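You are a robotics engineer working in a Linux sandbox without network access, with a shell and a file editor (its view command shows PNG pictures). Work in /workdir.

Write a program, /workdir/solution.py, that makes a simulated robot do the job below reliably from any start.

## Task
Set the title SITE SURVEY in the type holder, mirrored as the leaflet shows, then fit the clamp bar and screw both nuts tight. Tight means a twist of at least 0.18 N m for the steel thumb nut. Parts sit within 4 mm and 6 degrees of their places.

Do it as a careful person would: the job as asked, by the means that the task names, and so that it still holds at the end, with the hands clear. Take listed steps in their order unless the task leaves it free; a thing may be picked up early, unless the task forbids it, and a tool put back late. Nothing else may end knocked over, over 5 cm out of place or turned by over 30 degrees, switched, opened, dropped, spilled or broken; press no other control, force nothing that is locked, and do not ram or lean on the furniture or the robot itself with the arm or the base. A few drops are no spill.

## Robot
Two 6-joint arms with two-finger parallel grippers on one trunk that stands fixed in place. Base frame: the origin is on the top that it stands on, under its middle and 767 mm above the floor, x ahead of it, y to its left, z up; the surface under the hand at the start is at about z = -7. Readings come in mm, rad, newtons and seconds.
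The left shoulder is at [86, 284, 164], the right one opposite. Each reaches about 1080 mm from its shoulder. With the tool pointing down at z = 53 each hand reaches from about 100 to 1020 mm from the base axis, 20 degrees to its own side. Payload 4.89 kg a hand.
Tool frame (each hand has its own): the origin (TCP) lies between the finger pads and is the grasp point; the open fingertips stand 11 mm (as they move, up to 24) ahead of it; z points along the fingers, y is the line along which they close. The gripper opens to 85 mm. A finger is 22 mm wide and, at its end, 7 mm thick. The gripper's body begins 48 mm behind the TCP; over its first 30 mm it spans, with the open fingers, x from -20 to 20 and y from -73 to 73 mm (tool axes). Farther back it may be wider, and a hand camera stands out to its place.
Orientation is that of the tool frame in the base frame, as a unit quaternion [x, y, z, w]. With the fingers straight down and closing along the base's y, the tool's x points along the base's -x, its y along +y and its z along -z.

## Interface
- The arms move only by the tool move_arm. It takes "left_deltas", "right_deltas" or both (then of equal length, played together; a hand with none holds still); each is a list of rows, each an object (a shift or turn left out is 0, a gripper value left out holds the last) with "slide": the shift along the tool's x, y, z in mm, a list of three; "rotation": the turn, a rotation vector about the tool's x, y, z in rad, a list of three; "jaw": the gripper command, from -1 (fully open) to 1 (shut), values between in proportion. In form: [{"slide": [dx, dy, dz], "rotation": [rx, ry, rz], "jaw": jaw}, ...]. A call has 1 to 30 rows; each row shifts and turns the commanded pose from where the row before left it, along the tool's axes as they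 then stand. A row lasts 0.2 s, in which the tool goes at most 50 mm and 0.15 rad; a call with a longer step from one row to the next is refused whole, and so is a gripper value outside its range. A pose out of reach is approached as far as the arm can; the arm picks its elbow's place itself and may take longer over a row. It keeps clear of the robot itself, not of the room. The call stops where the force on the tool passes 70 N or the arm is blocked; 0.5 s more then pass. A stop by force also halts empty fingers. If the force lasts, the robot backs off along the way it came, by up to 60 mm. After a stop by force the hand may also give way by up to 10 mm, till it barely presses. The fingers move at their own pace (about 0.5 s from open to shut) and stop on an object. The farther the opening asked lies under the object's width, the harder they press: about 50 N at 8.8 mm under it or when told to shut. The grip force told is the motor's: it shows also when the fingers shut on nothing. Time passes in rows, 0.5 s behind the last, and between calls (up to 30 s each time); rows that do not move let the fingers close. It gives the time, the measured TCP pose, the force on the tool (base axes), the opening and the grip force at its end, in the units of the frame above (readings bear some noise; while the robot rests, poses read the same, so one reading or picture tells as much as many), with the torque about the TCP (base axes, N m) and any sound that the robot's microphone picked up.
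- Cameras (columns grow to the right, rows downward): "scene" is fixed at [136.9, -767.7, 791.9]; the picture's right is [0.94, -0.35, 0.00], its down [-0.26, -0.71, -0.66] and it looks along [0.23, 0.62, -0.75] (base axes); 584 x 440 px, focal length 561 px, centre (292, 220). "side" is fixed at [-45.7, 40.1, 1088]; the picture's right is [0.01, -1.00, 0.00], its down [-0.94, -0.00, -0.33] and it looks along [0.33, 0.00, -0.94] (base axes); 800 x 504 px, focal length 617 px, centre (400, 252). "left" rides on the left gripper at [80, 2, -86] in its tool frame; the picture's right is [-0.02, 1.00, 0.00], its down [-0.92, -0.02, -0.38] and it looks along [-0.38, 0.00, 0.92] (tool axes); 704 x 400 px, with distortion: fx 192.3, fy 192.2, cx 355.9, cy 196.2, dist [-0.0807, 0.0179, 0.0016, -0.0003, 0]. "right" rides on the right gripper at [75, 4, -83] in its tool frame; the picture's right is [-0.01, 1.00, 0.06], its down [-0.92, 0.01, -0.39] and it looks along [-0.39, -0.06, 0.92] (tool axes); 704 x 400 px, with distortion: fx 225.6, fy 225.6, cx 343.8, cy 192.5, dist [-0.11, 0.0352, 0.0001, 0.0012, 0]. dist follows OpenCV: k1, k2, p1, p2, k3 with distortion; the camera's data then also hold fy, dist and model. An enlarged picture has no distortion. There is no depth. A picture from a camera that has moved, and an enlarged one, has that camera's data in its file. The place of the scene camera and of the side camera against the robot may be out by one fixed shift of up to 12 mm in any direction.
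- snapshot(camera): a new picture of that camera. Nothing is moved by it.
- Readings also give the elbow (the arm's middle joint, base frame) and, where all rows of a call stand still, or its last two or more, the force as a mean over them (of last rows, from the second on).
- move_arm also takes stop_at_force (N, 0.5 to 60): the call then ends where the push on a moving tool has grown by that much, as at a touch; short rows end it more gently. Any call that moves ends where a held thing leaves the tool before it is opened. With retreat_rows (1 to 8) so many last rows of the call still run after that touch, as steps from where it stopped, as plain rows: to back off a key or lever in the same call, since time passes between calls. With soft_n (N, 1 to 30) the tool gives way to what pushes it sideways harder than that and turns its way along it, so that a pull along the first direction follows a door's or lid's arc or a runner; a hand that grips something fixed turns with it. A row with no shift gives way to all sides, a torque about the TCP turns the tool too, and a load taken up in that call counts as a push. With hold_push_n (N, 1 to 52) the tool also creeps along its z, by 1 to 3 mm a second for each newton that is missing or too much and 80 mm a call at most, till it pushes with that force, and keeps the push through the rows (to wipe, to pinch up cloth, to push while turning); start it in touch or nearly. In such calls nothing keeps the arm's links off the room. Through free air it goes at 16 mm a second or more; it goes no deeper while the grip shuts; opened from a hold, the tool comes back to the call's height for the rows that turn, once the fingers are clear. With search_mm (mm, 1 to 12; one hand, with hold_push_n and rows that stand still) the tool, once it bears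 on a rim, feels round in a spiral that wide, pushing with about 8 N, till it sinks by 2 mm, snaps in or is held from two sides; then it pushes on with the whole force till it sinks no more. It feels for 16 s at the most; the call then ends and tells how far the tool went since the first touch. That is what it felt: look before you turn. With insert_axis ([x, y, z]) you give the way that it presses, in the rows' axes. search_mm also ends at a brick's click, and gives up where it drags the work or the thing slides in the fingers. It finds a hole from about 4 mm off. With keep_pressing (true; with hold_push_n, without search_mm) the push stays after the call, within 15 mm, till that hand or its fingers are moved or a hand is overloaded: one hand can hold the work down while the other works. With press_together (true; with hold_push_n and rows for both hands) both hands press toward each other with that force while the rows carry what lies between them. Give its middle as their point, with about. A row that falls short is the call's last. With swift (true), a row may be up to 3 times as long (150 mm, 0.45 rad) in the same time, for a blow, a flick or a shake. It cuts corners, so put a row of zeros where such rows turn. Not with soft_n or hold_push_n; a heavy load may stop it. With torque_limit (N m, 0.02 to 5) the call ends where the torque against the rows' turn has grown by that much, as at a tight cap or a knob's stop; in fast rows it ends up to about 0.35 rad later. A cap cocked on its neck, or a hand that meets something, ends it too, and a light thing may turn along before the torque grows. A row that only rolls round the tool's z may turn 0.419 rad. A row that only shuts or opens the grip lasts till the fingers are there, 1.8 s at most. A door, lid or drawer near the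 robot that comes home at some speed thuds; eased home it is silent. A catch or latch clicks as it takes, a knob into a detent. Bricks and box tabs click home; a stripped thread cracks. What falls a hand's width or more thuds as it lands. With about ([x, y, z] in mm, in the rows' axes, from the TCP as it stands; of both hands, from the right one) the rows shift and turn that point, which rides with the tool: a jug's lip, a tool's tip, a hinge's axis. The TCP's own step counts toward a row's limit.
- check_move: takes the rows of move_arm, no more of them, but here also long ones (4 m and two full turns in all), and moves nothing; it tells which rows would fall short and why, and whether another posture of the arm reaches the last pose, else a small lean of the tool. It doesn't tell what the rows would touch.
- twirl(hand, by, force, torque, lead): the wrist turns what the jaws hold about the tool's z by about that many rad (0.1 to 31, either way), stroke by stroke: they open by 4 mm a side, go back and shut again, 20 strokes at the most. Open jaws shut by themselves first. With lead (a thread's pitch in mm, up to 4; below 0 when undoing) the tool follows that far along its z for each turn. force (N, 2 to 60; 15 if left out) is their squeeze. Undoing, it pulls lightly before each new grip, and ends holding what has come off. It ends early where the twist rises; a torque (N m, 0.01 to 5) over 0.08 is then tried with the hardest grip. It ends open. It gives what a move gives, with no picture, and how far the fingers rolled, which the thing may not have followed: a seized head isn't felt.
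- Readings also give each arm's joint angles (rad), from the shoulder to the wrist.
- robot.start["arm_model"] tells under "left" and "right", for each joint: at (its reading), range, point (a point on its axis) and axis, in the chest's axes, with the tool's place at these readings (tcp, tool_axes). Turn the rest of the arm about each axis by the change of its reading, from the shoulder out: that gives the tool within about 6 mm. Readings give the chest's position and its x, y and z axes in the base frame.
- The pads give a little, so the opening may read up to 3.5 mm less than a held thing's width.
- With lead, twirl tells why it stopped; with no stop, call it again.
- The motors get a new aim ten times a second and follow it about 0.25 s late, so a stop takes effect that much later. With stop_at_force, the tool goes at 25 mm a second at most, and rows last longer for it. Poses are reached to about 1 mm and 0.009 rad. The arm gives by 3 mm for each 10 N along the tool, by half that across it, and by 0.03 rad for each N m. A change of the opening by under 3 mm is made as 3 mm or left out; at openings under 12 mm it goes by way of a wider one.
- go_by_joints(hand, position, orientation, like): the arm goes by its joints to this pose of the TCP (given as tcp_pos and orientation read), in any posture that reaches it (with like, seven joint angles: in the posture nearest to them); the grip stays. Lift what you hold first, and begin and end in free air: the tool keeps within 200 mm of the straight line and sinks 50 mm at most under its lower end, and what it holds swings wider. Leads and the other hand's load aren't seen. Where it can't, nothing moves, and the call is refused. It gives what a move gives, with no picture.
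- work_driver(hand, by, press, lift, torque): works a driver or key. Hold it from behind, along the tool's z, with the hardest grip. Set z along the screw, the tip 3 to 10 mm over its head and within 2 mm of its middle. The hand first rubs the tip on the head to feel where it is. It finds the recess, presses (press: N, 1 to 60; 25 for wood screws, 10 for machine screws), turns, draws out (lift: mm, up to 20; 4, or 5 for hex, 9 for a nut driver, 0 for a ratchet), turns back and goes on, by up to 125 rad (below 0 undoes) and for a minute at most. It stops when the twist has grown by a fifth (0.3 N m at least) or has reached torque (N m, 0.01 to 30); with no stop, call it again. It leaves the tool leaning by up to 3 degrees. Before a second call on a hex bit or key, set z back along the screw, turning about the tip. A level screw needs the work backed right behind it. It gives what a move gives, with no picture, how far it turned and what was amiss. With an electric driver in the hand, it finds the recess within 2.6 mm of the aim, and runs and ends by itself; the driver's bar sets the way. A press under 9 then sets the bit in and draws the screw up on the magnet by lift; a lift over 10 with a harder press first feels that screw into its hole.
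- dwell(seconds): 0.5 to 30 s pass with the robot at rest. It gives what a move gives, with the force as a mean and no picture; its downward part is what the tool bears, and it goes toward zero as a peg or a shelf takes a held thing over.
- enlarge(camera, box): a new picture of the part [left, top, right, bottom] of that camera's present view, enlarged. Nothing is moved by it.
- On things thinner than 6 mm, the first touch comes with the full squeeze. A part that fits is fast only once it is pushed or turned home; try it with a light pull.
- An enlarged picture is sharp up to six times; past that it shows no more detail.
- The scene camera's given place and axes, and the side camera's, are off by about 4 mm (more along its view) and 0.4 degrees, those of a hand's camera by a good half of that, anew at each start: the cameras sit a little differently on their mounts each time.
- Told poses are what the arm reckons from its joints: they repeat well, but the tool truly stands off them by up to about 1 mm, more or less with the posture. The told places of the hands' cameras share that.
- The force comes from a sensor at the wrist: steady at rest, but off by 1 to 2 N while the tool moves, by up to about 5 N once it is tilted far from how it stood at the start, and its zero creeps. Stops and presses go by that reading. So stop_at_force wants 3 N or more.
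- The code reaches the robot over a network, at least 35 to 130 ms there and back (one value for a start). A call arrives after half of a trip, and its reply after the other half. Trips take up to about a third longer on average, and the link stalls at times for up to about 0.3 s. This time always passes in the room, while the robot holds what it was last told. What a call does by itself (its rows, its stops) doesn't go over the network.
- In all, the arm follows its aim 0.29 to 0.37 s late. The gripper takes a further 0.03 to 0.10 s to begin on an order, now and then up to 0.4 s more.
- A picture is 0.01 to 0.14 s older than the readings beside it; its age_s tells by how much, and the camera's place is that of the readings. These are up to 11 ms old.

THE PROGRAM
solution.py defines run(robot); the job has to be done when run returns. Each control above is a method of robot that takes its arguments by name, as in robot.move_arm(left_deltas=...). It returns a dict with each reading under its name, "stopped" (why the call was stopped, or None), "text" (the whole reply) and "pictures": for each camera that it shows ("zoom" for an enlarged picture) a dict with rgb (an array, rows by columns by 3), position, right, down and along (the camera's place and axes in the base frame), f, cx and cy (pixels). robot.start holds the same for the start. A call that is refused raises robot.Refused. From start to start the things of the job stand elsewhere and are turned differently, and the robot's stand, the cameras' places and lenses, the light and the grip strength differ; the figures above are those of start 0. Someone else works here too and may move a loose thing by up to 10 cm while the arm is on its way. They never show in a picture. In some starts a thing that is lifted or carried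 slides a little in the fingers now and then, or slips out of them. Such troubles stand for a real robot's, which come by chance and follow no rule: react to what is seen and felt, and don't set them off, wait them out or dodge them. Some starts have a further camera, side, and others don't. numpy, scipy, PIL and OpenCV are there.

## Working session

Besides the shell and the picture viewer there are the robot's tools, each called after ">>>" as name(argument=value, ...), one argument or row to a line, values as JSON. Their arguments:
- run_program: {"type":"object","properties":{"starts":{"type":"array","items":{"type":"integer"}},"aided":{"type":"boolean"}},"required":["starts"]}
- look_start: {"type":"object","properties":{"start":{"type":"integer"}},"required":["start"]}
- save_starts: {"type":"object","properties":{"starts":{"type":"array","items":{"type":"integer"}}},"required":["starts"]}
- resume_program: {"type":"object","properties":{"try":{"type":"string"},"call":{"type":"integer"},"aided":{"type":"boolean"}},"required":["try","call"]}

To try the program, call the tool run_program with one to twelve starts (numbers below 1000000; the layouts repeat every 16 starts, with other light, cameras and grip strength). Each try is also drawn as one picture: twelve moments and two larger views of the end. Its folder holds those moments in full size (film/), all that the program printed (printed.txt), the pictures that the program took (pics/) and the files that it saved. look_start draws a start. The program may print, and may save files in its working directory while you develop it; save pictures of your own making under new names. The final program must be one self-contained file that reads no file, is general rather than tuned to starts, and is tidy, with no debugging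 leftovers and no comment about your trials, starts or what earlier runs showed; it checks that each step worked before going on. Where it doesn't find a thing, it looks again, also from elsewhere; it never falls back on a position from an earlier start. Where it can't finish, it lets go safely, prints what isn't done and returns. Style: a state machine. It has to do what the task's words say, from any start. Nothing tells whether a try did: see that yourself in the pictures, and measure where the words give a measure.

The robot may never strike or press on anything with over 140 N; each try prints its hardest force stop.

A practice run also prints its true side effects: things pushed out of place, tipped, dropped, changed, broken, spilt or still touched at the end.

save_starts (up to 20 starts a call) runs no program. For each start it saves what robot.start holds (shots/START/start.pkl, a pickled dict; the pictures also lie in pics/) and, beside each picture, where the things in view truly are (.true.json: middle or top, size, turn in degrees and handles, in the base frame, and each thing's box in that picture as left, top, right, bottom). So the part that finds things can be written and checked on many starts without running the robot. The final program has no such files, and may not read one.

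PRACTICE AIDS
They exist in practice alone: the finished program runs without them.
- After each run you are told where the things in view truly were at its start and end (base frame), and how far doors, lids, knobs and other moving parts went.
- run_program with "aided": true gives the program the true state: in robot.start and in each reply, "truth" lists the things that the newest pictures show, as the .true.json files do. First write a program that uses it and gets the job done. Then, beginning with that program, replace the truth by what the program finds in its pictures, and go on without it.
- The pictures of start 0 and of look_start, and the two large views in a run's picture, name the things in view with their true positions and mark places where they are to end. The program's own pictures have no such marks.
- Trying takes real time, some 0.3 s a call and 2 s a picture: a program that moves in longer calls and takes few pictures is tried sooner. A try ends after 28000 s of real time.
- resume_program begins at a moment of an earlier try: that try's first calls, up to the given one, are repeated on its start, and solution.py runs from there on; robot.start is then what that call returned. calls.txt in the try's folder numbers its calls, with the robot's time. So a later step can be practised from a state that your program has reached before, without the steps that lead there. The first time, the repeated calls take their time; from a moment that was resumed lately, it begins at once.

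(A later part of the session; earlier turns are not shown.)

>>> run_program(
  starts=[1026,1040,1041,1042,1043,1049,1050,1051,1053,1054],
)

```text
start 1026: the program ran to its end; ended at 1562 s after 968 calls; force stops 0; side effects: none; picture: runs/030_start1026/film.png
truly, at the start (base frame, mm): type holder middle [369.0, -101.0, 7.0], turned 176.0 degrees; brass letter s middle [307.0, 337.0, 11.0], turned -84.0 degrees; brass letter i middle [481.0, -230.0, 11.0], turned -85.0 degrees; brass letter t middle [459.0, 241.0, 5.0], turned -43.0 degrees; brass letter e middle [290.0, 129.0, 11.0], turned 107.0 degrees; brass space middle [393.0, -200.0, 9.0], turned 51.0 degrees; brass letter s middle [472.0, 183.0, 5.0], turned -20.0 degrees; brass letter u middle [200.0, 91.0, 2.0], turned 51.0 degrees; brass letter r middle [188.0, -256.0, 5.0], turned -143.0 degrees; brass letter v middle [163.0, 154.0, 5.0], turned -121.0 degrees; brass letter e middle [345.0, -247.0, 11.0], turned -30.0 degrees; brass letter y middle [326.0, 198.0, 11.0], turned 79.0 degrees; clamp bar middle [346.0, -420.0, 8.0], turned 120.0 degrees; steel thumb nut middle [290.0, -215.0, 5.0], turned -40.0 degrees; steel thumb nut middle [464.0, -295.0, 5.0], turned 108.0 degrees; type leaflet middle [635.0, -50.0, 130.0], turned -93.0 degrees
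truly, at the end (base frame, mm): type holder middle [364.0, -97.0, 7.0], turned 171.0 degrees; brass letter s middle [293.0, -93.0, 15.0], turned 171.0 degrees; brass letter i middle [304.0, -95.0, 15.0], turned 171.0 degrees; brass letter t middle [315.0, -97.0, 15.0], turned 171.0 degrees; brass letter e middle [329.0, -99.0, 15.0], turned 171.0 degrees; brass space middle [341.0, -101.0, 14.0], turned 171.0 degrees; brass letter s middle [352.0, -103.0, 15.0], turned 171.0 degrees; brass letter u middle [366.0, -105.0, 15.0], turned 171.0 degrees; brass letter r middle [381.0, -107.0, 15.0], turned 171.0 degrees; brass letter v middle [397.0, -110.0, 15.0], turned 171.0 degrees; brass letter e middle [412.0, -113.0, 15.0], turned 171.0 degrees; brass letter y middle [428.0, -115.0, 15.0], turned 171.0 degrees; clamp bar middle [366.0, -83.0, 16.0], turned 171.0 degrees; steel thumb nut middle [471.0, -101.0, 20.0], turned 180.0 degrees; steel thumb nut middle [261.0, -66.0, 20.0], turned 3.0 degrees; brass letter n middle [382.0, 315.0, 12.0], turned -86.0 degrees
truly, parts that move: old report foot prong turns from 0 (shut) to 90 (open) degrees: 90 at the start, 90 to 90 on the way, 90 at the end
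The letter S sits badly in the fingers and is taken anew.
The letter V sits badly in the fingers and is taken anew.
The letter Y sits badly in the fingers and is taken anew.
The title is set and clamped.

start 1040: the program ran to its end; ended at 1364 s after 837 calls; force stops 0; side effects: none; picture: runs/030_start1040/film.png
truly, at the start (base frame, mm): type holder middle [351.0, -40.0, 7.0], turned 1.0 degrees; brass letter s middle [211.0, 250.0, 4.0], turned 68.0 degrees; brass letter i middle [301.0, -372.0, 10.0], turned 57.0 degrees; brass letter t middle [410.0, 184.0, 11.0], turned -3.0 degrees; brass letter e middle [227.0, 121.0, 4.0], turned 14.0 degrees; brass space middle [402.0, -296.0, 9.0], turned 56.0 degrees; brass letter s middle [414.0, 262.0, 11.0], turned 35.0 degrees; brass letter u middle [391.0, 289.0, 11.0], turned 8.0 degrees; brass letter r middle [364.0, -480.0, 4.0], turned -12.0 degrees; brass letter v middle [222.0, 313.0, 4.0], turned 40.0 degrees; brass letter e middle [187.0, -419.0, 10.0], turned -156.0 degrees; brass letter y middle [373.0, 75.0, 4.0], turned 2.0 degrees; clamp bar middle [218.0, -205.0, 6.0], turned -24.0 degrees; steel thumb nut middle [351.0, -326.0, 4.0], turned 63.0 degrees; steel thumb nut middle [210.0, -321.0, 4.0], turned 116.0 degrees; type leaflet middle [628.0, -186.0, 120.0], turned -93.0 degrees
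truly, at the end (base frame, mm): type holder middle [354.0, -40.0, 7.0], turned 1.0 degrees; brass letter s middle [365.0, -32.0, 15.0], turned 1.0 degrees; brass letter i middle [415.0, -31.0, 15.0], turned 1.0 degrees; brass letter t middle [403.0, -31.0, 15.0], turned 1.0 degrees; brass letter e middle [389.0, -31.0, 15.0], turned 1.0 degrees; brass space middle [377.0, -32.0, 13.0], turned 1.0 degrees; brass letter s middle [426.0, -31.0, 15.0], turned 1.0 degrees; brass letter u middle [351.0, -32.0, 15.0], turned 1.0 degrees; brass letter r middle [335.0, -32.0, 15.0], turned 1.0 degrees; brass letter v middle [319.0, -33.0, 15.0], turned 1.0 degrees; brass letter e middle [303.0, -33.0, 15.0], turned 1.0 degrees; brass letter y middle [287.0, -33.0, 15.0], turned 1.0 degrees; clamp bar middle [354.0, -54.0, 16.0], turned -179.0 degrees; steel thumb nut middle [247.0, -56.0, 20.0], turned -150.0 degrees; steel thumb nut middle [462.0, -52.0, 20.0], turned -160.0 degrees; clamp board middle [321.0, -343.0, -1.0], turned -94.0 degrees
truly, parts that move: punch lever turns from 0 (shut) to 25 (open) degrees: -0 at the start, -0 to -0 on the way, -0 at the end
The title is set and clamped.

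start 1041: the program ran to its end; ended at 1307 s after 741 calls; force stops 0; side effects: none; picture: runs/030_start1041/film.png
truly, at the start (base frame, mm): type holder middle [393.0, 100.0, 9.0], turned 155.0 degrees; brass letter s middle [388.0, 240.0, 13.0], turned 105.0 degrees; brass letter i middle [454.0, -171.0, 13.0], turned 146.0 degrees; brass letter t middle [527.0, 279.0, 6.0], turned -43.0 degrees; brass letter e middle [477.0, 250.0, 13.0], turned -170.0 degrees; brass space middle [397.0, -217.0, 11.0], turned 166.0 degrees; brass letter s middle [495.0, 370.0, 13.0], turned 164.0 degrees; brass letter u middle [236.0, 359.0, 6.0], turned 81.0 degrees; brass letter r middle [240.0, -344.0, 13.0], turned 180.0 degrees; brass letter v middle [321.0, 436.0, 13.0], turned -47.0 degrees; brass letter e middle [427.0, -255.0, 13.0], turned -33.0 degrees; brass letter y middle [273.0, 277.0, 13.0], turned 53.0 degrees; clamp bar middle [295.0, -305.0, 18.0], turned 174.0 degrees; steel thumb nut middle [227.0, -252.0, 6.0], turned 20.0 degrees; steel thumb nut middle [415.0, -151.0, 6.0], turned 164.0 degrees; type leaflet middle [684.0, 60.0, 118.0], turned -103.0 degrees
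truly, at the end (base frame, mm): type holder middle [390.0, 100.0, 9.0], turned 155.0 degrees; brass letter s middle [375.0, 97.0, 18.0], turned 155.0 degrees; brass letter i middle [324.0, 121.0, 18.0], turned 155.0 degrees; brass letter t middle [336.0, 115.0, 18.0], turned 155.0 degrees; brass letter e middle [351.0, 109.0, 18.0], turned 155.0 degrees; brass space middle [363.0, 103.0, 17.0], turned -25.0 degrees; brass letter s middle [313.0, 126.0, 18.0], turned 155.0 degrees; brass letter u middle [389.0, 91.0, 18.0], turned 155.0 degrees; brass letter r middle [406.0, 83.0, 18.0], turned 155.0 degrees; brass letter v middle [422.0, 76.0, 18.0], turned 155.0 degrees; brass letter e middle [438.0, 68.0, 18.0], turned 155.0 degrees; brass letter y middle [454.0, 61.0, 18.0], turned 155.0 degrees; clamp bar middle [396.0, 115.0, 19.0], turned 155.0 degrees; steel thumb nut middle [507.0, 64.0, 24.0], turned -26.0 degrees; steel thumb nut middle [286.0, 165.0, 24.0], turned -180.0 degrees; brass letter n middle [465.0, 379.0, 12.0], turned -96.0 degrees
truly, parts that move: old report foot prong turns from 0 (shut) to 90 (open) degrees: 90.1 at the start, 90.1 to 90.1 on the way, 90.1 at the end
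The title is set and clamped.

start 1042: the program ran to its end; ended at 1544 s after 1012 calls; force stops 1, the hardest at 70 N; side effects: none; picture: runs/030_start1042/film.png
truly, at the start (base frame, mm): type holder middle [369.0, -101.0, 7.0], turned 176.0 degrees; brass letter s middle [307.0, 337.0, 11.0], turned -84.0 degrees; brass letter i middle [481.0, -230.0, 11.0], turned -85.0 degrees; brass letter t middle [459.0, 241.0, 5.0], turned -43.0 degrees; brass letter e middle [290.0, 129.0, 11.0], turned 107.0 degrees; brass space middle [393.0, -200.0, 9.0], turned 51.0 degrees; brass letter s middle [472.0, 183.0, 5.0], turned -20.0 degrees; brass letter u middle [205.0, 97.0, 2.0], turned 51.0 degrees; brass letter r middle [188.0, -256.0, 5.0], turned -143.0 degrees; brass letter v middle [163.0, 154.0, 5.0], turned -121.0 degrees; brass letter e middle [345.0, -247.0, 11.0], turned -30.0 degrees; brass letter y middle [326.0, 198.0, 11.0], turned 79.0 degrees; clamp bar middle [346.0, -420.0, 8.0], turned 120.0 degrees; steel thumb nut middle [290.0, -215.0, 5.0], turned -40.0 degrees; steel thumb nut middle [464.0, -295.0, 5.0], turned 108.0 degrees; brass letter l middle [446.0, -229.0, 12.0], turned -95.0 degrees
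truly, at the end (base frame, mm): type holder middle [357.0, -101.0, 7.0], turned 177.0 degrees; brass letter s middle [286.0, -105.0, 15.0], turned 177.0 degrees; brass letter i middle [297.0, -106.0, 15.0], turned 177.0 degrees; brass letter t middle [308.0, -106.0, 15.0], turned 177.0 degrees; brass letter e middle [406.0, -111.0, 15.0], turned 177.0 degrees; brass space middle [334.0, -107.0, 14.0], turned -3.0 degrees; brass letter s middle [345.0, -108.0, 15.0], turned 177.0 degrees; brass letter u middle [360.0, -109.0, 15.0], turned 177.0 degrees; brass letter r middle [375.0, -109.0, 15.0], turned 177.0 degrees; brass letter v middle [391.0, -110.0, 15.0], turned 177.0 degrees; brass letter e middle [322.0, -107.0, 15.0], turned 177.0 degrees; brass letter y middle [424.0, -112.0, 15.0], turned 177.0 degrees; clamp bar middle [358.0, -87.0, 16.0], turned 177.0 degrees; steel thumb nut middle [251.0, -81.0, 20.0], turned -160.0 degrees; steel thumb nut middle [464.0, -92.0, 20.0], turned 141.0 degrees; brass letter n middle [382.0, 315.0, 12.0], turned -86.0 degrees
truly, parts that move: old report foot prong turns from 0 (shut) to 90 (open) degrees: 90 at the start, 90 to 90 on the way, 90 at the end
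The letter Y sits badly in the fingers and is taken anew.
START_NUT: the thumb nut has not caught the thread.
START_NUT: the thumb nut has not caught the thread.
The title is set and clamped.

start 1043: the program ran to its end; ended at 1561 s after 1069 calls; force stops 0; side effects: none; picture: runs/030_start1043/film.png
truly, at the start (base frame, mm): type holder middle [349.0, 26.0, 6.0], turned 1.0 degrees; brass letter s middle [485.0, 224.0, 3.0], turned -124.0 degrees; brass letter i middle [410.0, -230.0, 9.0], turned -141.0 degrees; brass letter t middle [495.0, 161.0, 3.0], turned 178.0 degrees; brass letter e middle [290.0, -248.0, 9.0], turned 103.0 degrees; brass space middle [333.0, 370.0, 8.0], turned 88.0 degrees; brass letter s middle [383.0, 163.0, 9.0], turned -109.0 degrees; brass letter u middle [181.0, 287.0, 3.0], turned 12.0 degrees; brass letter r middle [330.0, -178.0, 3.0], turned -90.0 degrees; brass letter v middle [353.0, -376.0, 9.0], turned 106.0 degrees; brass letter e middle [384.0, -177.0, 3.0], turned -177.0 degrees; brass letter y middle [362.0, -288.0, 9.0], turned -31.0 degrees; clamp bar middle [292.0, 218.0, 12.0], turned 80.0 degrees; steel thumb nut middle [413.0, 297.0, 3.0], turned 122.0 degrees; steel thumb nut middle [344.0, 159.0, 3.0], turned 102.0 degrees; pencil middle [633.0, 395.0, 72.0], turned -10.0 degrees
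truly, at the end (base frame, mm): type holder middle [355.0, 28.0, 6.0], turned 0.0 degrees; brass letter s middle [366.0, 36.0, 14.0], turned 0.0 degrees; brass letter i middle [416.0, 37.0, 14.0], turned -180.0 degrees; brass letter t middle [404.0, 36.0, 14.0], turned 0.0 degrees; brass letter e middle [390.0, 36.0, 14.0], turned 0.0 degrees; brass space middle [378.0, 36.0, 13.0], turned -180.0 degrees; brass letter s middle [427.0, 37.0, 14.0], turned 0.0 degrees; brass letter u middle [351.0, 36.0, 14.0], turned 0.0 degrees; brass letter r middle [335.0, 36.0, 14.0], turned 0.0 degrees; brass letter v middle [319.0, 36.0, 14.0], turned 0.0 degrees; brass letter e middle [303.0, 36.0, 14.0], turned 0.0 degrees; brass letter y middle [287.0, 36.0, 14.0], turned 0.0 degrees; clamp bar middle [355.0, 14.0, 15.0], turned 0.0 degrees; steel thumb nut middle [247.0, 13.0, 19.0], turned 73.0 degrees; steel thumb nut middle [463.0, 15.0, 19.0], turned 91.0 degrees; type board middle [400.0, -337.0, -5.0], turned -81.0 degrees
truly, parts that move: punch lever turns from 0 (shut) to 25 (open) degrees: -0 at the start, -0 to -0 on the way, -0 at the end
SET_PIECE: the letter I does not go down into the channel.
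SET_PIECE: the right arm stopped: stopped in row 18 (right hand): the held thing left the tool; the commanded pose is now the measured one.
The space sits badly in the fingers and is taken anew.
The space sits badly in the fingers and is taken anew.
The letter S sits badly in the fingers and is taken anew.
SET_PIECE: the right arm stopped: stopped in row 22 (right hand): the held thing left the tool; the commanded pose is now the measured one.
The letter E sits badly in the fingers and is taken anew.
The letter E sits badly in the fingers and is taken anew.
SET_PIECE: the letter E does not go down into the channel.
The title is set and clamped.

start 1049: the program ran to its end; ended at 1882 s after 1243 calls; force stops 0; side effects: none; picture: runs/030_start1049/film.png
truly, at the start (base frame, mm): type holder middle [333.0, 59.0, 12.0], turned 33.0 degrees; brass letter s middle [173.0, 268.0, 15.0], turned -150.0 degrees; brass letter i middle [354.0, -105.0, 10.0], turned -156.0 degrees; brass letter t middle [233.0, 410.0, 15.0], turned -168.0 degrees; brass letter e middle [290.0, 443.0, 10.0], turned 117.0 degrees; brass space middle [251.0, -277.0, 14.0], turned -120.0 degrees; brass letter s middle [219.0, 265.0, 15.0], turned 180.0 degrees; brass letter u middle [410.0, 367.0, 10.0], turned 102.0 degrees; brass letter r middle [265.0, -363.0, 16.0], turned 168.0 degrees; brass letter v middle [285.0, 240.0, 15.0], turned -5.0 degrees; brass letter e middle [202.0, -270.0, 10.0], turned -76.0 degrees; brass letter y middle [206.0, 353.0, 15.0], turned -180.0 degrees; clamp bar middle [380.0, -317.0, 21.0], turned 8.0 degrees; steel thumb nut middle [403.0, -243.0, 9.0], turned -52.0 degrees; steel thumb nut middle [193.0, -209.0, 3.0],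 turned -101.0 degrees; punch lever middle [289.0, 809.0, 109.0], turned to -0.0 degrees (shut 0.0, open 25.0)
truly, at the end (base frame, mm): type holder middle [334.0, 59.0, 12.0], turned 33.0 degrees; brass letter s middle [393.0, 108.0, 21.0], turned 33.0 degrees; brass letter i middle [383.0, 101.0, 21.0], turned -147.0 degrees; brass letter t middle [372.0, 94.0, 21.0], turned 33.0 degrees; brass letter e middle [360.0, 86.0, 21.0], turned 33.0 degrees; brass space middle [349.0, 79.0, 19.0], turned 33.0 degrees; brass letter s middle [339.0, 73.0, 21.0], turned 33.0 degrees; brass letter u middle [326.0, 64.0, 21.0], turned 33.0 degrees; brass letter r middle [312.0, 55.0, 21.0], turned 33.0 degrees; brass letter v middle [298.0, 45.0, 21.0], turned 33.0 degrees; brass letter e middle [284.0, 37.0, 21.0], turned 33.0 degrees; brass letter y middle [270.0, 27.0, 21.0], turned 33.0 degrees; clamp bar middle [342.0, 46.0, 22.0], turned 33.0 degrees; steel thumb nut middle [246.0, -16.0, 26.0], turned -5.0 degrees; steel thumb nut middle [438.0, 109.0, 26.0], turned -73.0 degrees; brass letter n middle [332.0, 380.0, 16.0], turned -84.0 degrees
truly, parts that move: punch lever turns from 0 (shut) to 25 (open) degrees: -0 at the start, -0 to -0 on the way, -0 at the end
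PICK: the letter S is not where it was.
The letter S sits badly in the fingers and is taken anew.
SET_PIECE: the left arm stopped: stopped in row 4 (left hand): the held thing left the tool; the commanded pose is now the measured one.
PICK: the left arm stopped: stopped in row 4 (left hand): the held thing left the tool; the commanded pose is now the measured one.
PICK: the left arm stopped: stopped in row 3 (left hand): the held thing left the tool; the commanded pose is now the measured one.
The space sits badly in the fingers and is taken anew.
PICK: the right arm stopped: stopped in row 3 (right hand): the held thing left the tool; the commanded pose is now the measured one.
SET_PIECE: the right arm stopped: stopped in row 7 (right hand): the force on the tool changed by as much as was asked; the commanded pose now lies on the row's line, as far along as the tool got.
The title is set and clamped.

start 1050: the program ran to its end; ended at 1348 s after 808 calls; force stops 0; side effects: none; picture: runs/030_start1050/film.png
truly, at the start (base frame, mm): type holder middle [451.0, 45.0, 11.0], turned -61.0 degrees; brass letter s middle [320.0, 372.0, 15.0], turned 24.0 degrees; brass letter i middle [197.0, -224.0, 8.0], turned -109.0 degrees; brass letter t middle [544.0, 279.0, 4.0], turned 102.0 degrees; brass letter e middle [370.0, 324.0, 15.0], turned -172.0 degrees; brass space middle [214.0, -109.0, 7.0], turned -126.0 degrees; brass letter s middle [289.0, 236.0, 15.0], turned -112.0 degrees; brass letter u middle [341.0, -283.0, 14.0], turned -176.0 degrees; brass letter r middle [507.0, -160.0, 11.0], turned -91.0 degrees; brass letter v middle [504.0, 353.0, 15.0], turned 166.0 degrees; brass letter e middle [450.0, 371.0, 15.0],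 turned -5.0 degrees; brass letter y middle [230.0, 238.0, 8.0], turned -168.0 degrees; clamp bar middle [467.0, -327.0, 17.0], turned 19.0 degrees; steel thumb nut middle [448.0, -267.0, 8.0], turned -56.0 degrees; steel thumb nut middle [332.0, -189.0, 8.0], turned -155.0 degrees; type leaflet middle [680.0, -32.0, 134.0], turned -98.0 degrees
truly, at the end (base frame, mm): type holder middle [451.0, 43.0, 11.0], turned -61.0 degrees; brass letter s middle [494.0, -18.0, 19.0], turned -61.0 degrees; brass letter i middle [488.0, -8.0, 19.0], turned 119.0 degrees; brass letter t middle [482.0, 3.0, 19.0], turned -61.0 degrees; brass letter e middle [433.0, 92.0, 19.0], turned -61.0 degrees; brass space middle [469.0, 26.0, 18.0], turned -61.0 degrees; brass letter s middle [463.0, 36.0, 19.0], turned -61.0 degrees; brass letter u middle [456.0, 49.0, 19.0], turned -61.0 degrees; brass letter r middle [449.0, 64.0, 19.0], turned -61.0 degrees; brass letter v middle [441.0, 78.0, 19.0], turned -61.0 degrees; brass letter e middle [475.0, 15.0, 19.0], turned -61.0 degrees; brass letter y middle [425.0, 107.0, 19.0], turned -61.0 degrees; clamp bar middle [439.0, 35.0, 20.0], turned -61.0 degrees; steel thumb nut middle [385.0, 132.0, 24.0], turned 123.0 degrees; steel thumb nut middle [491.0, -61.0, 24.0], turned -26.0 degrees; cover letter middle [297.0, -569.0, -2.0], its own corners [[181.0, -701.0, -2.0], [397.0, -714.0, -2.0], [413.0, -436.0, -2.0], [198.0, -423.0, -3.0]], 100% lying open
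truly, parts that move: old report foot prong root turns from 0 (shut) to 75 (open) degrees: -0 at the start, -0 to -0 on the way, -0 at the end
The thumb nut sits badly in the fingers and is taken anew.
The title is set and clamped.

start 1051: the program ran to its end; ended at 1354 s after 860 calls; force stops 0; side effects: none; picture: runs/030_start1051/film.png
truly, at the start (base frame, mm): type holder middle [395.0, 14.0, 5.0], turned -27.0 degrees; brass letter s middle [259.0, 281.0, 8.0], turned 160.0 degrees; brass letter i middle [340.0, 273.0, 8.0], turned 133.0 degrees; brass letter t middle [258.0, 132.0, 2.0], turned 49.0 degrees; brass letter e middle [469.0, 336.0, 2.0], turned 125.0 degrees; brass space middle [532.0, -260.0, 6.0], turned -125.0 degrees; brass letter s middle [329.0, -231.0, 8.0], turned 30.0 degrees; brass letter u middle [475.0, 244.0, 2.0], turned 22.0 degrees; brass letter r middle [499.0, -381.0, 2.0], turned 12.0 degrees; brass letter v middle [398.0, 390.0, 8.0], turned 50.0 degrees; brass letter e middle [552.0, -168.0, 2.0], turned -168.0 degrees; brass letter y middle [276.0, 398.0, 2.0], turned -45.0 degrees; clamp bar middle [288.0, -346.0, 6.0], turned -136.0 degrees; steel thumb nut middle [476.0, -245.0, 2.0], turned -168.0 degrees; steel thumb nut middle [250.0, -157.0, -4.0], turned -83.0 degrees; type leaflet middle [675.0, 110.0, 119.0], turned -97.0 degrees
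truly, at the end (base frame, mm): type holder middle [396.0, 12.0, 5.0], turned -26.0 degrees; brass letter s middle [409.0, 14.0, 13.0], turned -26.0 degrees; brass letter i middle [454.0, -8.0, 13.0], turned 154.0 degrees; brass letter t middle [444.0, -2.0, 13.0], turned -26.0 degrees; brass letter e middle [431.0, 4.0, 13.0], turned -26.0 degrees; brass space middle [420.0, 9.0, 11.0], turned -26.0 degrees; brass letter s middle [465.0, -12.0, 13.0], turned -26.0 degrees; brass letter u middle [396.0, 21.0, 13.0], turned -26.0 degrees; brass letter r middle [382.0, 28.0, 13.0], turned -26.0 degrees; brass letter v middle [367.0, 35.0, 13.0], turned -26.0 degrees; brass letter e middle [353.0, 42.0, 13.0], turned -26.0 degrees; brass letter y middle [339.0, 49.0, 13.0], turned -26.0 degrees; clamp bar middle [390.0, -1.0, 14.0], turned -26.0 degrees; steel thumb nut middle [292.0, 47.0, 18.0], turned 116.0 degrees; steel thumb nut middle [487.0, -48.0, 18.0], turned 160.0 degrees; brass letter n middle [387.0, 354.0, 9.0], turned -80.0 degrees
PICK: the fingers did not close on the letter S.
TIGHTEN: the thumb nut did not come tight.
The title is set and clamped.

start 1053: the program ran to its end; ended at 1492 s after 799 calls; force stops 0; side effects: none; picture: runs/030_start1053/film.png
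truly, at the start (base frame, mm): type holder middle [383.0, 25.0, 11.0], turned -119.0 degrees; brass letter s middle [195.0, 277.0, 8.0], turned -75.0 degrees; brass letter i middle [527.0, -369.0, 8.0], turned 45.0 degrees; brass letter t middle [210.0, 417.0, 8.0], turned 4.0 degrees; brass letter e middle [491.0, 222.0, 4.0], turned 154.0 degrees; brass space middle [272.0, -293.0, 12.0], turned -96.0 degrees; brass letter s middle [411.0, 446.0, 8.0], turned -107.0 degrees; brass letter u middle [483.0, 328.0, 8.0], turned 29.0 degrees; brass letter r middle [256.0, 161.0, 14.0], turned -98.0 degrees; brass letter v middle [422.0, -183.0, 14.0], turned -18.0 degrees; brass letter e middle [325.0, -299.0, 14.0], turned -67.0 degrees; brass letter y middle [195.0, 142.0, 8.0], turned 171.0 degrees; clamp bar middle [381.0, -387.0, 12.0], turned -86.0 degrees; steel thumb nut middle [405.0, -168.0, 8.0], turned 50.0 degrees; steel thumb nut middle [246.0, -195.0, 8.0], turned -55.0 degrees; pencil middle [633.0, 425.0, 76.0], turned 32.0 degrees
truly, at the end (base frame, mm): type holder middle [382.0, 23.0, 11.0], turned -120.0 degrees; brass letter s middle [383.0, 9.0, 19.0], turned -120.0 degrees; brass letter i middle [358.0, -36.0, 19.0], turned 60.0 degrees; brass letter t middle [364.0, -25.0, 19.0], turned -120.0 degrees; brass letter e middle [371.0, -12.0, 19.0], turned -120.0 degrees; brass space middle [377.0, -1.0, 17.0], turned 60.0 degrees; brass letter s middle [352.0, -46.0, 19.0], turned -120.0 degrees; brass letter u middle [390.0, 22.0, 19.0], turned -120.0 degrees; brass letter r middle [398.0, 36.0, 19.0], turned -120.0 degrees; brass letter v middle [407.0, 51.0, 19.0], turned -120.0 degrees; brass letter e middle [414.0, 65.0, 19.0],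 turned -120.0 degrees; brass letter y middle [422.0, 80.0, 19.0], turned -119.0 degrees; clamp bar middle [368.0, 31.0, 20.0], turned 60.0 degrees; steel thumb nut middle [424.0, 128.0, 24.0], turned 90.0 degrees; steel thumb nut middle [314.0, -67.0, 24.0], turned -115.0 degrees; brass letter n middle [403.0, 380.0, 14.0], turned -80.0 degrees
truly, parts that move: old report foot prong turns from 0 (shut) to 90 (open) degrees: 90 at the start, 90 to 90 on the way, 90 at the end
The space sits badly in the fingers and is taken anew.
The title is set and clamped.

start 1054: the program ran to its end; ended at 1991 s after 1811 calls; force stops 0; side effects: none; picture: runs/030_start1054/film.png
truly, at the start (base frame, mm): type holder middle [304.0, -27.0, 4.0], turned 111.0 degrees; brass letter s middle [398.0, 275.0, 1.0], turned -116.0 degrees; brass letter i middle [368.0, -256.0, 7.0], turned 159.0 degrees; brass letter t middle [298.0, 298.0, 7.0], turned -43.0 degrees; brass letter e middle [178.0, 191.0, 7.0], turned 86.0 degrees; brass space middle [195.0, -252.0, 0.0], turned -35.0 degrees; brass letter s middle [235.0, 189.0, 7.0], turned 84.0 degrees; brass letter u middle [183.0, 295.0, 7.0], turned -75.0 degrees; brass letter r middle [297.0, -174.0, -2.0], turned 130.0 degrees; brass letter v middle [462.0, 197.0, 1.0], turned -31.0 degrees; brass letter e middle [205.0, -305.0, 1.0], turned 31.0 degrees; brass letter y middle [367.0, 130.0, 7.0], turned -179.0 degrees; clamp bar middle [455.0, -413.0, 8.0], turned 129.0 degrees; steel thumb nut middle [459.0, -277.0, 1.0], turned 69.0 degrees; steel thumb nut middle [410.0, -216.0, 1.0], turned 109.0 degrees; type leaflet middle [646.0, -84.0, 130.0], turned -89.0 degrees
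truly, at the end (base frame, mm): type holder middle [299.0, -5.0, 4.0], turned 110.0 degrees; brass letter s middle [269.0, 58.0, 11.0], turned 110.0 degrees; brass letter i middle [272.0, 48.0, 11.0], turned -70.0 degrees; brass letter t middle [276.0, 37.0, 11.0], turned 110.0 degrees; brass letter e middle [440.0, 59.0, 1.0], turned 120.0 degrees; brass space middle [285.0, 13.0, 10.0], turned -70.0 degrees; brass letter s middle [289.0, 3.0, 11.0], turned 110.0 degrees; brass letter u middle [294.0, -11.0, 11.0], turned 110.0 degrees; brass letter r middle [299.0, -25.0, 11.0], turned 110.0 degrees; brass letter v middle [306.0, -45.0, 11.0], turned 111.0 degrees; brass letter e middle [281.0, 24.0, 11.0], turned 110.0 degrees; brass letter y middle [365.0, 134.0, 7.0], turned -179.0 degrees; clamp bar middle [455.0, -413.0, 8.0], turned 129.0 degrees; steel thumb nut middle [459.0, -277.0, 1.0], turned 69.0 degrees; steel thumb nut middle [410.0, -216.0, 1.0], turned 109.0 degrees; brass letter n middle [337.0, 316.0, 8.0], turned -84.0 degrees
truly, parts that move: old report foot prong turns from 0 (shut) to 90 (open) degrees: 90 at the start, 90 to 90 on the way, 90 at the end
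asked; the commanded pose now lies on the row's line, as far along as the tool got.
SET_PIECE: the left arm stopped: stopped in row 5 (left hand): the force on the tool changed by as much as was asked; the commanded pose now lies on the row's line, as far along as the tool got.
SET_PIECE: the left arm stopped: stopped in row 6 (left hand): the force on the tool changed by as much as was asked; the commanded pose now lies on the row's line, as far along as the tool got.
SET_PIECE: the right arm stopped: stopped in row 5 (right hand): the force on the tool changed by as much as was asked; the commanded pose now lies on the row's line, as far along as the tool got.
SET_PIECE: the right arm stopped: stopped in row 6 (right hand): the force on the tool changed by as much as was asked; the commanded pose now lies on the row's line, as far along as the tool got.
SET_PIECE: the right arm stopped: stopped in row 5 (right hand): the force on the tool changed by as much as was asked; the commanded pose now lies on the row's line, as far along as the tool got.
SET_PIECE: the right arm stopped: stopped in row 5 (right hand): the force on the tool changed by as much as was asked; the commanded pose now lies on the row's line, as far along as the tool got.
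SET_PIECE: the right arm stopped: stopped in row 5 (right hand): the force on the tool changed by as much as was asked; the commanded pose now lies on the row's line, as far along as the tool got.
SET_PIECE: the left arm stopped: stopped in row 5 (left hand): the force on the tool changed by as much as was asked; the commanded pose now lies on the row's line, as far along as the tool got.
SET_PIECE: the left arm stopped: stopped in row 6 (left hand): the force on the tool changed by as much as was asked; the commanded pose now lies on the row's line, as far along as the tool got.
SET_PIECE: the left arm stopped: stopped in row 5 (left hand): the force on the tool changed by as much as was asked; the commanded pose now lies on the row's line, as far along as the tool got.
SET_PIECE: the left arm stopped: stopped in row 5 (left hand): the force on the tool changed by as much as was asked; the commanded pose now lies on the row's line, as far along as the tool got.
SET_PIECE: the left arm stopped: stopped in row 5 (left hand): the force on the tool changed by as much as was asked; the commanded pose now lies on the row's line, as far along as the tool got.
Not in place: letter E, letter Y, clamp bar, thumb nut, thumb nut
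```

```bash
cd /workdir; head -8 runs/030_start1054/printed.txt | cut -c1-130; n=$(grep -n "SET_PIECE 8" runs/030_start1054/trace.txt | head -1 | cut -d: -f1); sed -n "$n,+95p" runs/030_start1054/trace.txt | cut -c1-200
```

```text
SET_PIECE: the letter E does not go down into the channel.
SET_PIECE: the letter E does not go down into the channel.
PICK: the fingers did not close on the letter E.
The space sits badly in the fingers and is taken anew.
SET_PIECE: the space does not go down into the channel.
SET_PIECE: the space does not go down into the channel.
SET_PIECE: the space does not go down into the channel.
SET_PIECE: the space does not go down into the channel.
1176.0 SET_PIECE 8 call 1079 cpu 156
1180.3     mv l 18 [293.2  -9.   80.6] top 80 err [ 0.52 -0.63 -0.43 -0.11  0.33  0.  ] F [-0.1  1.1 -0.2] off [39.27 -0.35 45.21]
1180.3    locate #183 [325] 'holder' at [300.7  -8.5   3.9] yaw 110.2 up [-0.  0.  1.] sc 0.923 score 0.79 [-0.99  0.16 -0.    0.   -0.    0.18]
1180.3   track #184 [325] 'holder' 0.79 [-1.    0.16  0.    0.   -0.    0.17]
1181.6     mv l 1 [310.1 -49.6  71. ] err [ 0.44 -1.1   0.36  0.   -0.31 -0.14] F [-0.1  1.  -0.6] off [-3.24 -2.39 35.66]
1181.6    refit #185 [326] 'V' 0.87 [ 0.43  0.57  0.   -0.14  0.15  0.12]
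1181.6   load firm True [-5.   0.1 26.4] tilt 0.37
1183.5     mv l 6 [310.4 -50.   47.5] err [ 0.9  -0.58 -0.65 -0.05 -0.03 -0.36] F [-1.1  0.1  0.4] off [-3.38 -1.83 12.15]
1185.6     mv l 7 [307.9 -49.7  37.3] err [-0.25  0.06 -0.75 -0.14  0.03  0.15] F [-1.9 -0.1  2.6] off [-2.27  0.43  1.95]
1186.9     mv l 3 [307.3 -48.1  37.2] err [ 1.14  0.37 -1.24 -0.08  0.13  0.15] F [-1.9 -3.7  2.8] off [-0.62  0.4   1.84]
1186.9   touch False [ 0.06 -1.2   1.25] [-1.9 -3.7  2.8]
1187.9     mv l 2 [307.2 -47.8  37.2] err [ 1.43  0.36 -1.24 -0.11  0.29  0.15] F [-1.7 -5.3  4.6] off [-0.41  0.41  1.82]
1187.9   touch False [ 0.16 -1.46  1.25] [-1.7 -5.3  4.6]
1189.0     mv l 2 [306.8 -47.1  37.6] err [ 1.23  0.5  -1.64 -0.17  0.61  0.15] F [ -1.5 -10.8   5.3] off [0.18 0.58 2.2 ]
1189.0   touch False [-0.03 -1.32  1.65] [ -1.5 -10.8   5.3]
1191.1     grip 28.38 28.10
1192.5     mv l 4 [306.5 -44.6  79. ] err [-2.9  -0.25  3.35  0.36 -1.09 -0.42] F [-0.2 -0.4 -0.3]
1192.5 VERIFY 8 call 1091 cpu 157
1192.5    locate #186 [327] 'holder' at [300.4  -7.9   3.9] yaw 110.2 up [-0.  0.  1.] sc 0.923 score 0.74 [ 0.66  0.06 -0.    0.   -0.   -0.07]
1192.5   track #187 [327] 'holder' 0.74 [ 0.66  0.06  0.    0.   -0.   -0.07]
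1192.5   track #188 [328] 'V' 0.99 [-0.57 -0.16  0.12 -0.06 -0.16  0.27] 0.40
1192.5 CHOOSE 9 call 1093 cpu 157
1192.5 PICK 9 call 1093 cpu 157
1192.5   grasp 'E' at [435.5 103.3   0.9] yaw 120.3 up [-0.  0.  1.] sc 0.923 score 0.98 left rest None lean 0 roll 145 play 14 room 25.00 rough 0.00
1194.8     mv l 5 [439.5  98.4  71.2] err [ 0.27 -0.99  0.6  -0.34  0.33  0.27] F [-0.8  0.7  0.4]
1194.8   track #189 [329] 'E' 1.00 [ 0.4  -0.21  0.   -0.   -0.   -0.06] 0.27
1195.8     mv l 1 [438.7  98.1  51.6] err [ 0.52  0.05  0.2  -0.14  0.21  0.32] F [-0.1  0.7  0.2]
1197.4     mv l 5 [438.7  98.2  27.1] err [ 0.43  0.   -0.3  -0.14  0.21 -0.19] F [0.1 0.9 0.1]
1198.5     mv l 2 [438.8  98.1  26.9] err [ 0.57 -0.03 -0.1  -0.14  0.21 -0.19] F [-0.1  0.5  0.8]
1199.5     mv l 2 [438.9  98.   26.8] err [ 0.71 -0.07 -0.    0.3  -0.17 -0.19] F [-0.2  0.2  0.9]
1200.6     mv l 2 [438.1  98.2  26.8] err [ 0.13  0.52 -0.    0.36 -0.07 -0.19] F [-0.4  0.4  0.3]
1201.8     grip 7.38 19.60
1203.4     mv l 4 [439.1  98.   72.2] err [-0.  -0.  -0.4  0.  -0.  -0.1] F [-0.2  0.  -0.1] off [ 106.94 -172.65   37.34]
1203.4 SET_PIECE 9 call 1103 cpu 157
1205.1     mv l 5 [299.  -24.3  79.1] err [-0.59  0.07  0.81 -0.01 -0.03  0.22] F [-0.2  0.  -0.9] off [40.61 -0.18 44.24]
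1205.1    locate #190 [330] 'holder' at [300.7  -8.6   3.9] yaw 110.2 up [-0.  0.  1.] sc 0.923 score 0.77 [-0.74 -0.02 -0.    0.    0.    0.06]
1205.1   track #191 [330] 'holder' 0.74 [-0.94 -0.09 -0.    0.    0.    0.02]
1206.5     mv l 2 [314.9 -65.6  71. ] err [-0.28  0.57 -0.14  0.06  0.06  0.25] F [-1.   0.8  0. ] off [-2.75 -0.79 36.13]
1206.5    refit #192 [331] 'E' 0.88 [-0.7  -0.45  0.13  0.3   0.09 -0.03]
1206.5   load firm True [-6.  -0.1 25.8] tilt 0.73
1208.6     mv l 6 [314.9 -65.2  46.5] err [ 0.49 -0.2  -0.28 -0.24  0.15  0.27] F [-0.1  0.2  0.3] off [-3.09 -1.37 11.77]
1210.6     mv l 7 [312.8 -65.4  37. ] err [-0.05  0.23 -1.09  0.07 -0.21 -0.21] F [-0.5  0.9  1.6] off [-2.32  0.52  2.31]
1211.9     mv l 3 [312.5 -63.9  37.2] err [ 1.54  0.28 -1.89 -0.15  0.08 -0.3 ] F [-1.2 -3.2  4.4] off [-0.99  0.43  2.47]
1211.9   touch False [ 0.24 -1.55  1.88] [-1.2 -3.2  4.4]
1213.1     mv l 3 [312.3 -63.   37.1] err [ 1.22  0.16 -1.79 -0.39  0.54  0.2 ] F [-1.6 -7.9  8.6] off [-0.36  0.41  2.33]
1213.1   touch False [ 0.25 -1.22  1.78] [-1.6 -7.9  8.6]
1214.2     mv l 2 [312.  -62.7  37.1] err [ 1.44  0.34 -1.79 -0.11  0.34  0.11] F [ -0.7 -10.8  10.8] off [0.14 0.42 2.35]
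1214.2   touch False [ 0.16 -1.48  1.78] [ -0.7 -10.8  10.8]
1214.2 !! SET_PIECE: the letter E does not go down into the channel.
1214.2   at left [312. -63.  37.] lean 1 roll 158 gap 19.60 F [ -0.7 -10.8  10.8] off [0.14 0.42 2.35]
1214.2 RECOVER 9 call 1113 cpu 158
1215.5     mv l 3 [311.2 -58.9  74.2] err [-3.86 -0.48  5.45  0.46 -0.74  0.16] F [ 0.3  0.  -0.6] off [ 4.45 -0.45 39.53]
1215.5 PUT_DOWN 9 call 1114 cpu 158
1217.3     mv l 4 [419.1  34.1  69.8] err [-0.2   0.51 -0.24 -0.09  0.08 -0.21] F [ 0.3  0.  -0.7] off [  53.71 -135.56   35.07]
1217.3    refit #193 [332] 'E' 0.89 [ 0.38 -0.05 -0.02  0.11 -0.36  0.04]
1217.3   load firm True [-6.3 -0.1 25.8] tilt 0.86
1219.3     mv l 6 [419.6  34.   41.5] err [-0.25 -0.12 -0.87  0.21 -0.2   0.16] F [-0.2  0.  -0.2] off [  53.63 -136.44    6.75]
1222.8   call 1119 move_arm stopped in row 15 (left hand): the force on the tool changed by as much as was asked; the commanded pose now lies on the row's line, as far along as the tool got
1222.8   touch True [ 0.31 -0.05 12.48] [0.1 0.2 1.4]
1224.0     grip 28.38 28.80
1225.3     mv l 3 [419.1  34.1  71.9] err [-0.4  -0.06  0.19  0.16 -0.    0.  ] F [-0.9  0.8 -0.2]
1225.3 RECHECK 9 call 1121 cpu 158
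1226.8     mv l 1 [419.9  40.3  66.2] err [-0.24  0.53  0.12 -0.24  0.25 -0.05] F [-0.1  0.1 -0.4]
1235.0     mv l 33 [420.4  40.   66. ] err [-0.02  0.04  0.32 -0.11  0.   -0.06] F [0.3 0.4 0.3]
1235.0   identify #194 [333, 334] 'E' at [420.6  40.3   1.3] yaw 90.2 up [0. 0. 1.] sc 0.923 score 0.99 0.38
1237.1     mv l 4 [271.8  66.9  67.1] err [-0.86  0.66 -0.21 -0.21  0.25 -0.13] F [ 0.3  0.  -0.1]
1240.1     mv l 11 [272.4  66.6  67.4] err [-0.86 -0.22 -0.51  0.09  0.07 -0.23] F [-0.3  0.7 -0.5]
1241.8     mv l 4 [329.1 -85.5  67.3] err [-0.38  0.42 -0.41  0.48 -0.08 -0.19] F [-0.7  1.   0.1]
1244.8     mv l 11 [329.1 -85.4  66.9] err [-0.39 -0.29 -0.01  0.24  0.08 -0.12] F [-0.6  0.7  0.6]
1244.8    locate #195 [335, 336, 337, 338] 'holder' at [299.5  -7.4   3.9] yaw 110.5 up [-0.  0.  1.] sc 0.923 score 0.62 [ 1.77  0.74  0.   -0.    0.    0.3 ]
1244.8    locate #196 [335, 336, 337, 338] 'holder' at [299.5  -7.5   3.9] yaw 110.5 up [-0.  0.  1.] sc 0.923 score 0.63 [-0.07  0.02  0.    0.    0.   -0.01]
1244.8 CHOOSE 9 call 1140 cpu 162
1244.8 PICK 9 call 1140 cpu 162
1244.8   grasp 'E' at [420.6  40.3   1.3] yaw 90.2 up [0. 0. 1.] sc 0.923 score 0.99 left rest None lean 0 roll 122 play 14 room 25.00 rough 0.00
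1251.2     mv l 14 [420.6  34.4  72.9] err [-0.04  0.07 -0.74 -0.08  0.24  0.03] F [-0.5  0.6 -0.2]
1251.2   track #197 [339] 'E' 1.00 [-0.21  0.15 -0.   -0.   -0.   -0.46] 0.27
1252.2     mv l 1 [420.5  34.1  52.4] err [ 0.05 -0.03 -0.24 -0.08  0.08 -0.26] F [0.1 0.3 0.7]
1254.1     mv l 6 [420.9  33.8  27.4] err [ 0.34 -0.43 -0.24 -0.08  0.08 -0.26] F [-0.9  0.7  0.3]
1255.3     grip 7.38 19.60
1256.8     mv l 4 [421.   33.8  72.6] err [ 0.  -0.1 -0.1 -0.  -0.   0. ] F [0.6 0.5 0. ] off [  50.88 -137.42   37.41]
1256.8 SET_PIECE 9 call 1147 cpu 162
1258.4     mv l 4 [297.8 -24.4  80. ] err [ 0.26  0.42  0.14  0.02 -0.18 -0.19] F [ 0.4  0.1 -0.4] off [39.84  0.62 44.83]
1258.4    locate #198 [340] 'holder' at [300.3  -6.4   3.9] yaw 110.4 up [-0.  0.  1.] sc 0.923 score 0.71 [ 0.75 -1.13  0.    0.    0.   -0.1 ]
1258.4   track #199 [340] 'holder' 0.72 [ 0.77 -1.12  0.    0.    0.   -0.09]
1259.6     mv l 1 [314.7 -63.1  71. ] err [ 0.21  0.65  0.19  0.11 -0.24 -0.12] F [-0.5  0.5 -0.1] off [-3.06 -0.7  35.83]
1259.6    refit #200 [341] 'E' 0.88 [-0.42 -0.99  0.09  0.3  -0.44  0.09]
1259.6   load firm True [-5.8 -0.7 26.1] tilt 0.59
1261.6     mv l 6 [314.5 -61.6  46.3] err [-0.07 -0.87  0.34 -0.3  -0.04  0.3 ] F [-0.3  0.1 -0.4] off [-2.41 -2.01 11.16]
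1263.7     mv l 7 [312.6 -62.3  37.9] err [-0.06 -0.46 -1.56 -0.3  -0.04  0.3 ] F [-0.1  0.3  3.5] off [-2.4   0.01  2.76]
1264.9     mv l 3 [312.  -61.2  37.9] err [ 1.81  0.03 -2.15  0.31  0.23 -0.37] F [ 0.3 -2.8  7.5] off [-1.33 -0.13  2.74]
1264.9   touch False [ 0.6  -1.69  2.16] [ 0.3 -2.8  7.5]
1266.2     mv l 3 [312.  -60.3  37.9] err [ 1.56 -0.29 -2.15 -0.2   0.3   0.2 ] F [ 1.6 -6.6  9.8] off [-0.54 -0.18  2.73]
1266.2   touch False [ 0.81 -1.35  2.16] [ 1.6 -6.6  9.8]
1267.4     mv l 3 [311.6 -59.9  38. ] err [ 1.65 -0.05 -2.25  0.05  0.27  0.2 ] F [  4.2 -10.8  13.3] off [-0.   -0.1   2.84]
1267.4   touch False [ 0.61 -1.51  2.26] [  4.2 -10.8  13.3]
1267.4 !! SET_PIECE: the letter E does not go down into the channel.
```

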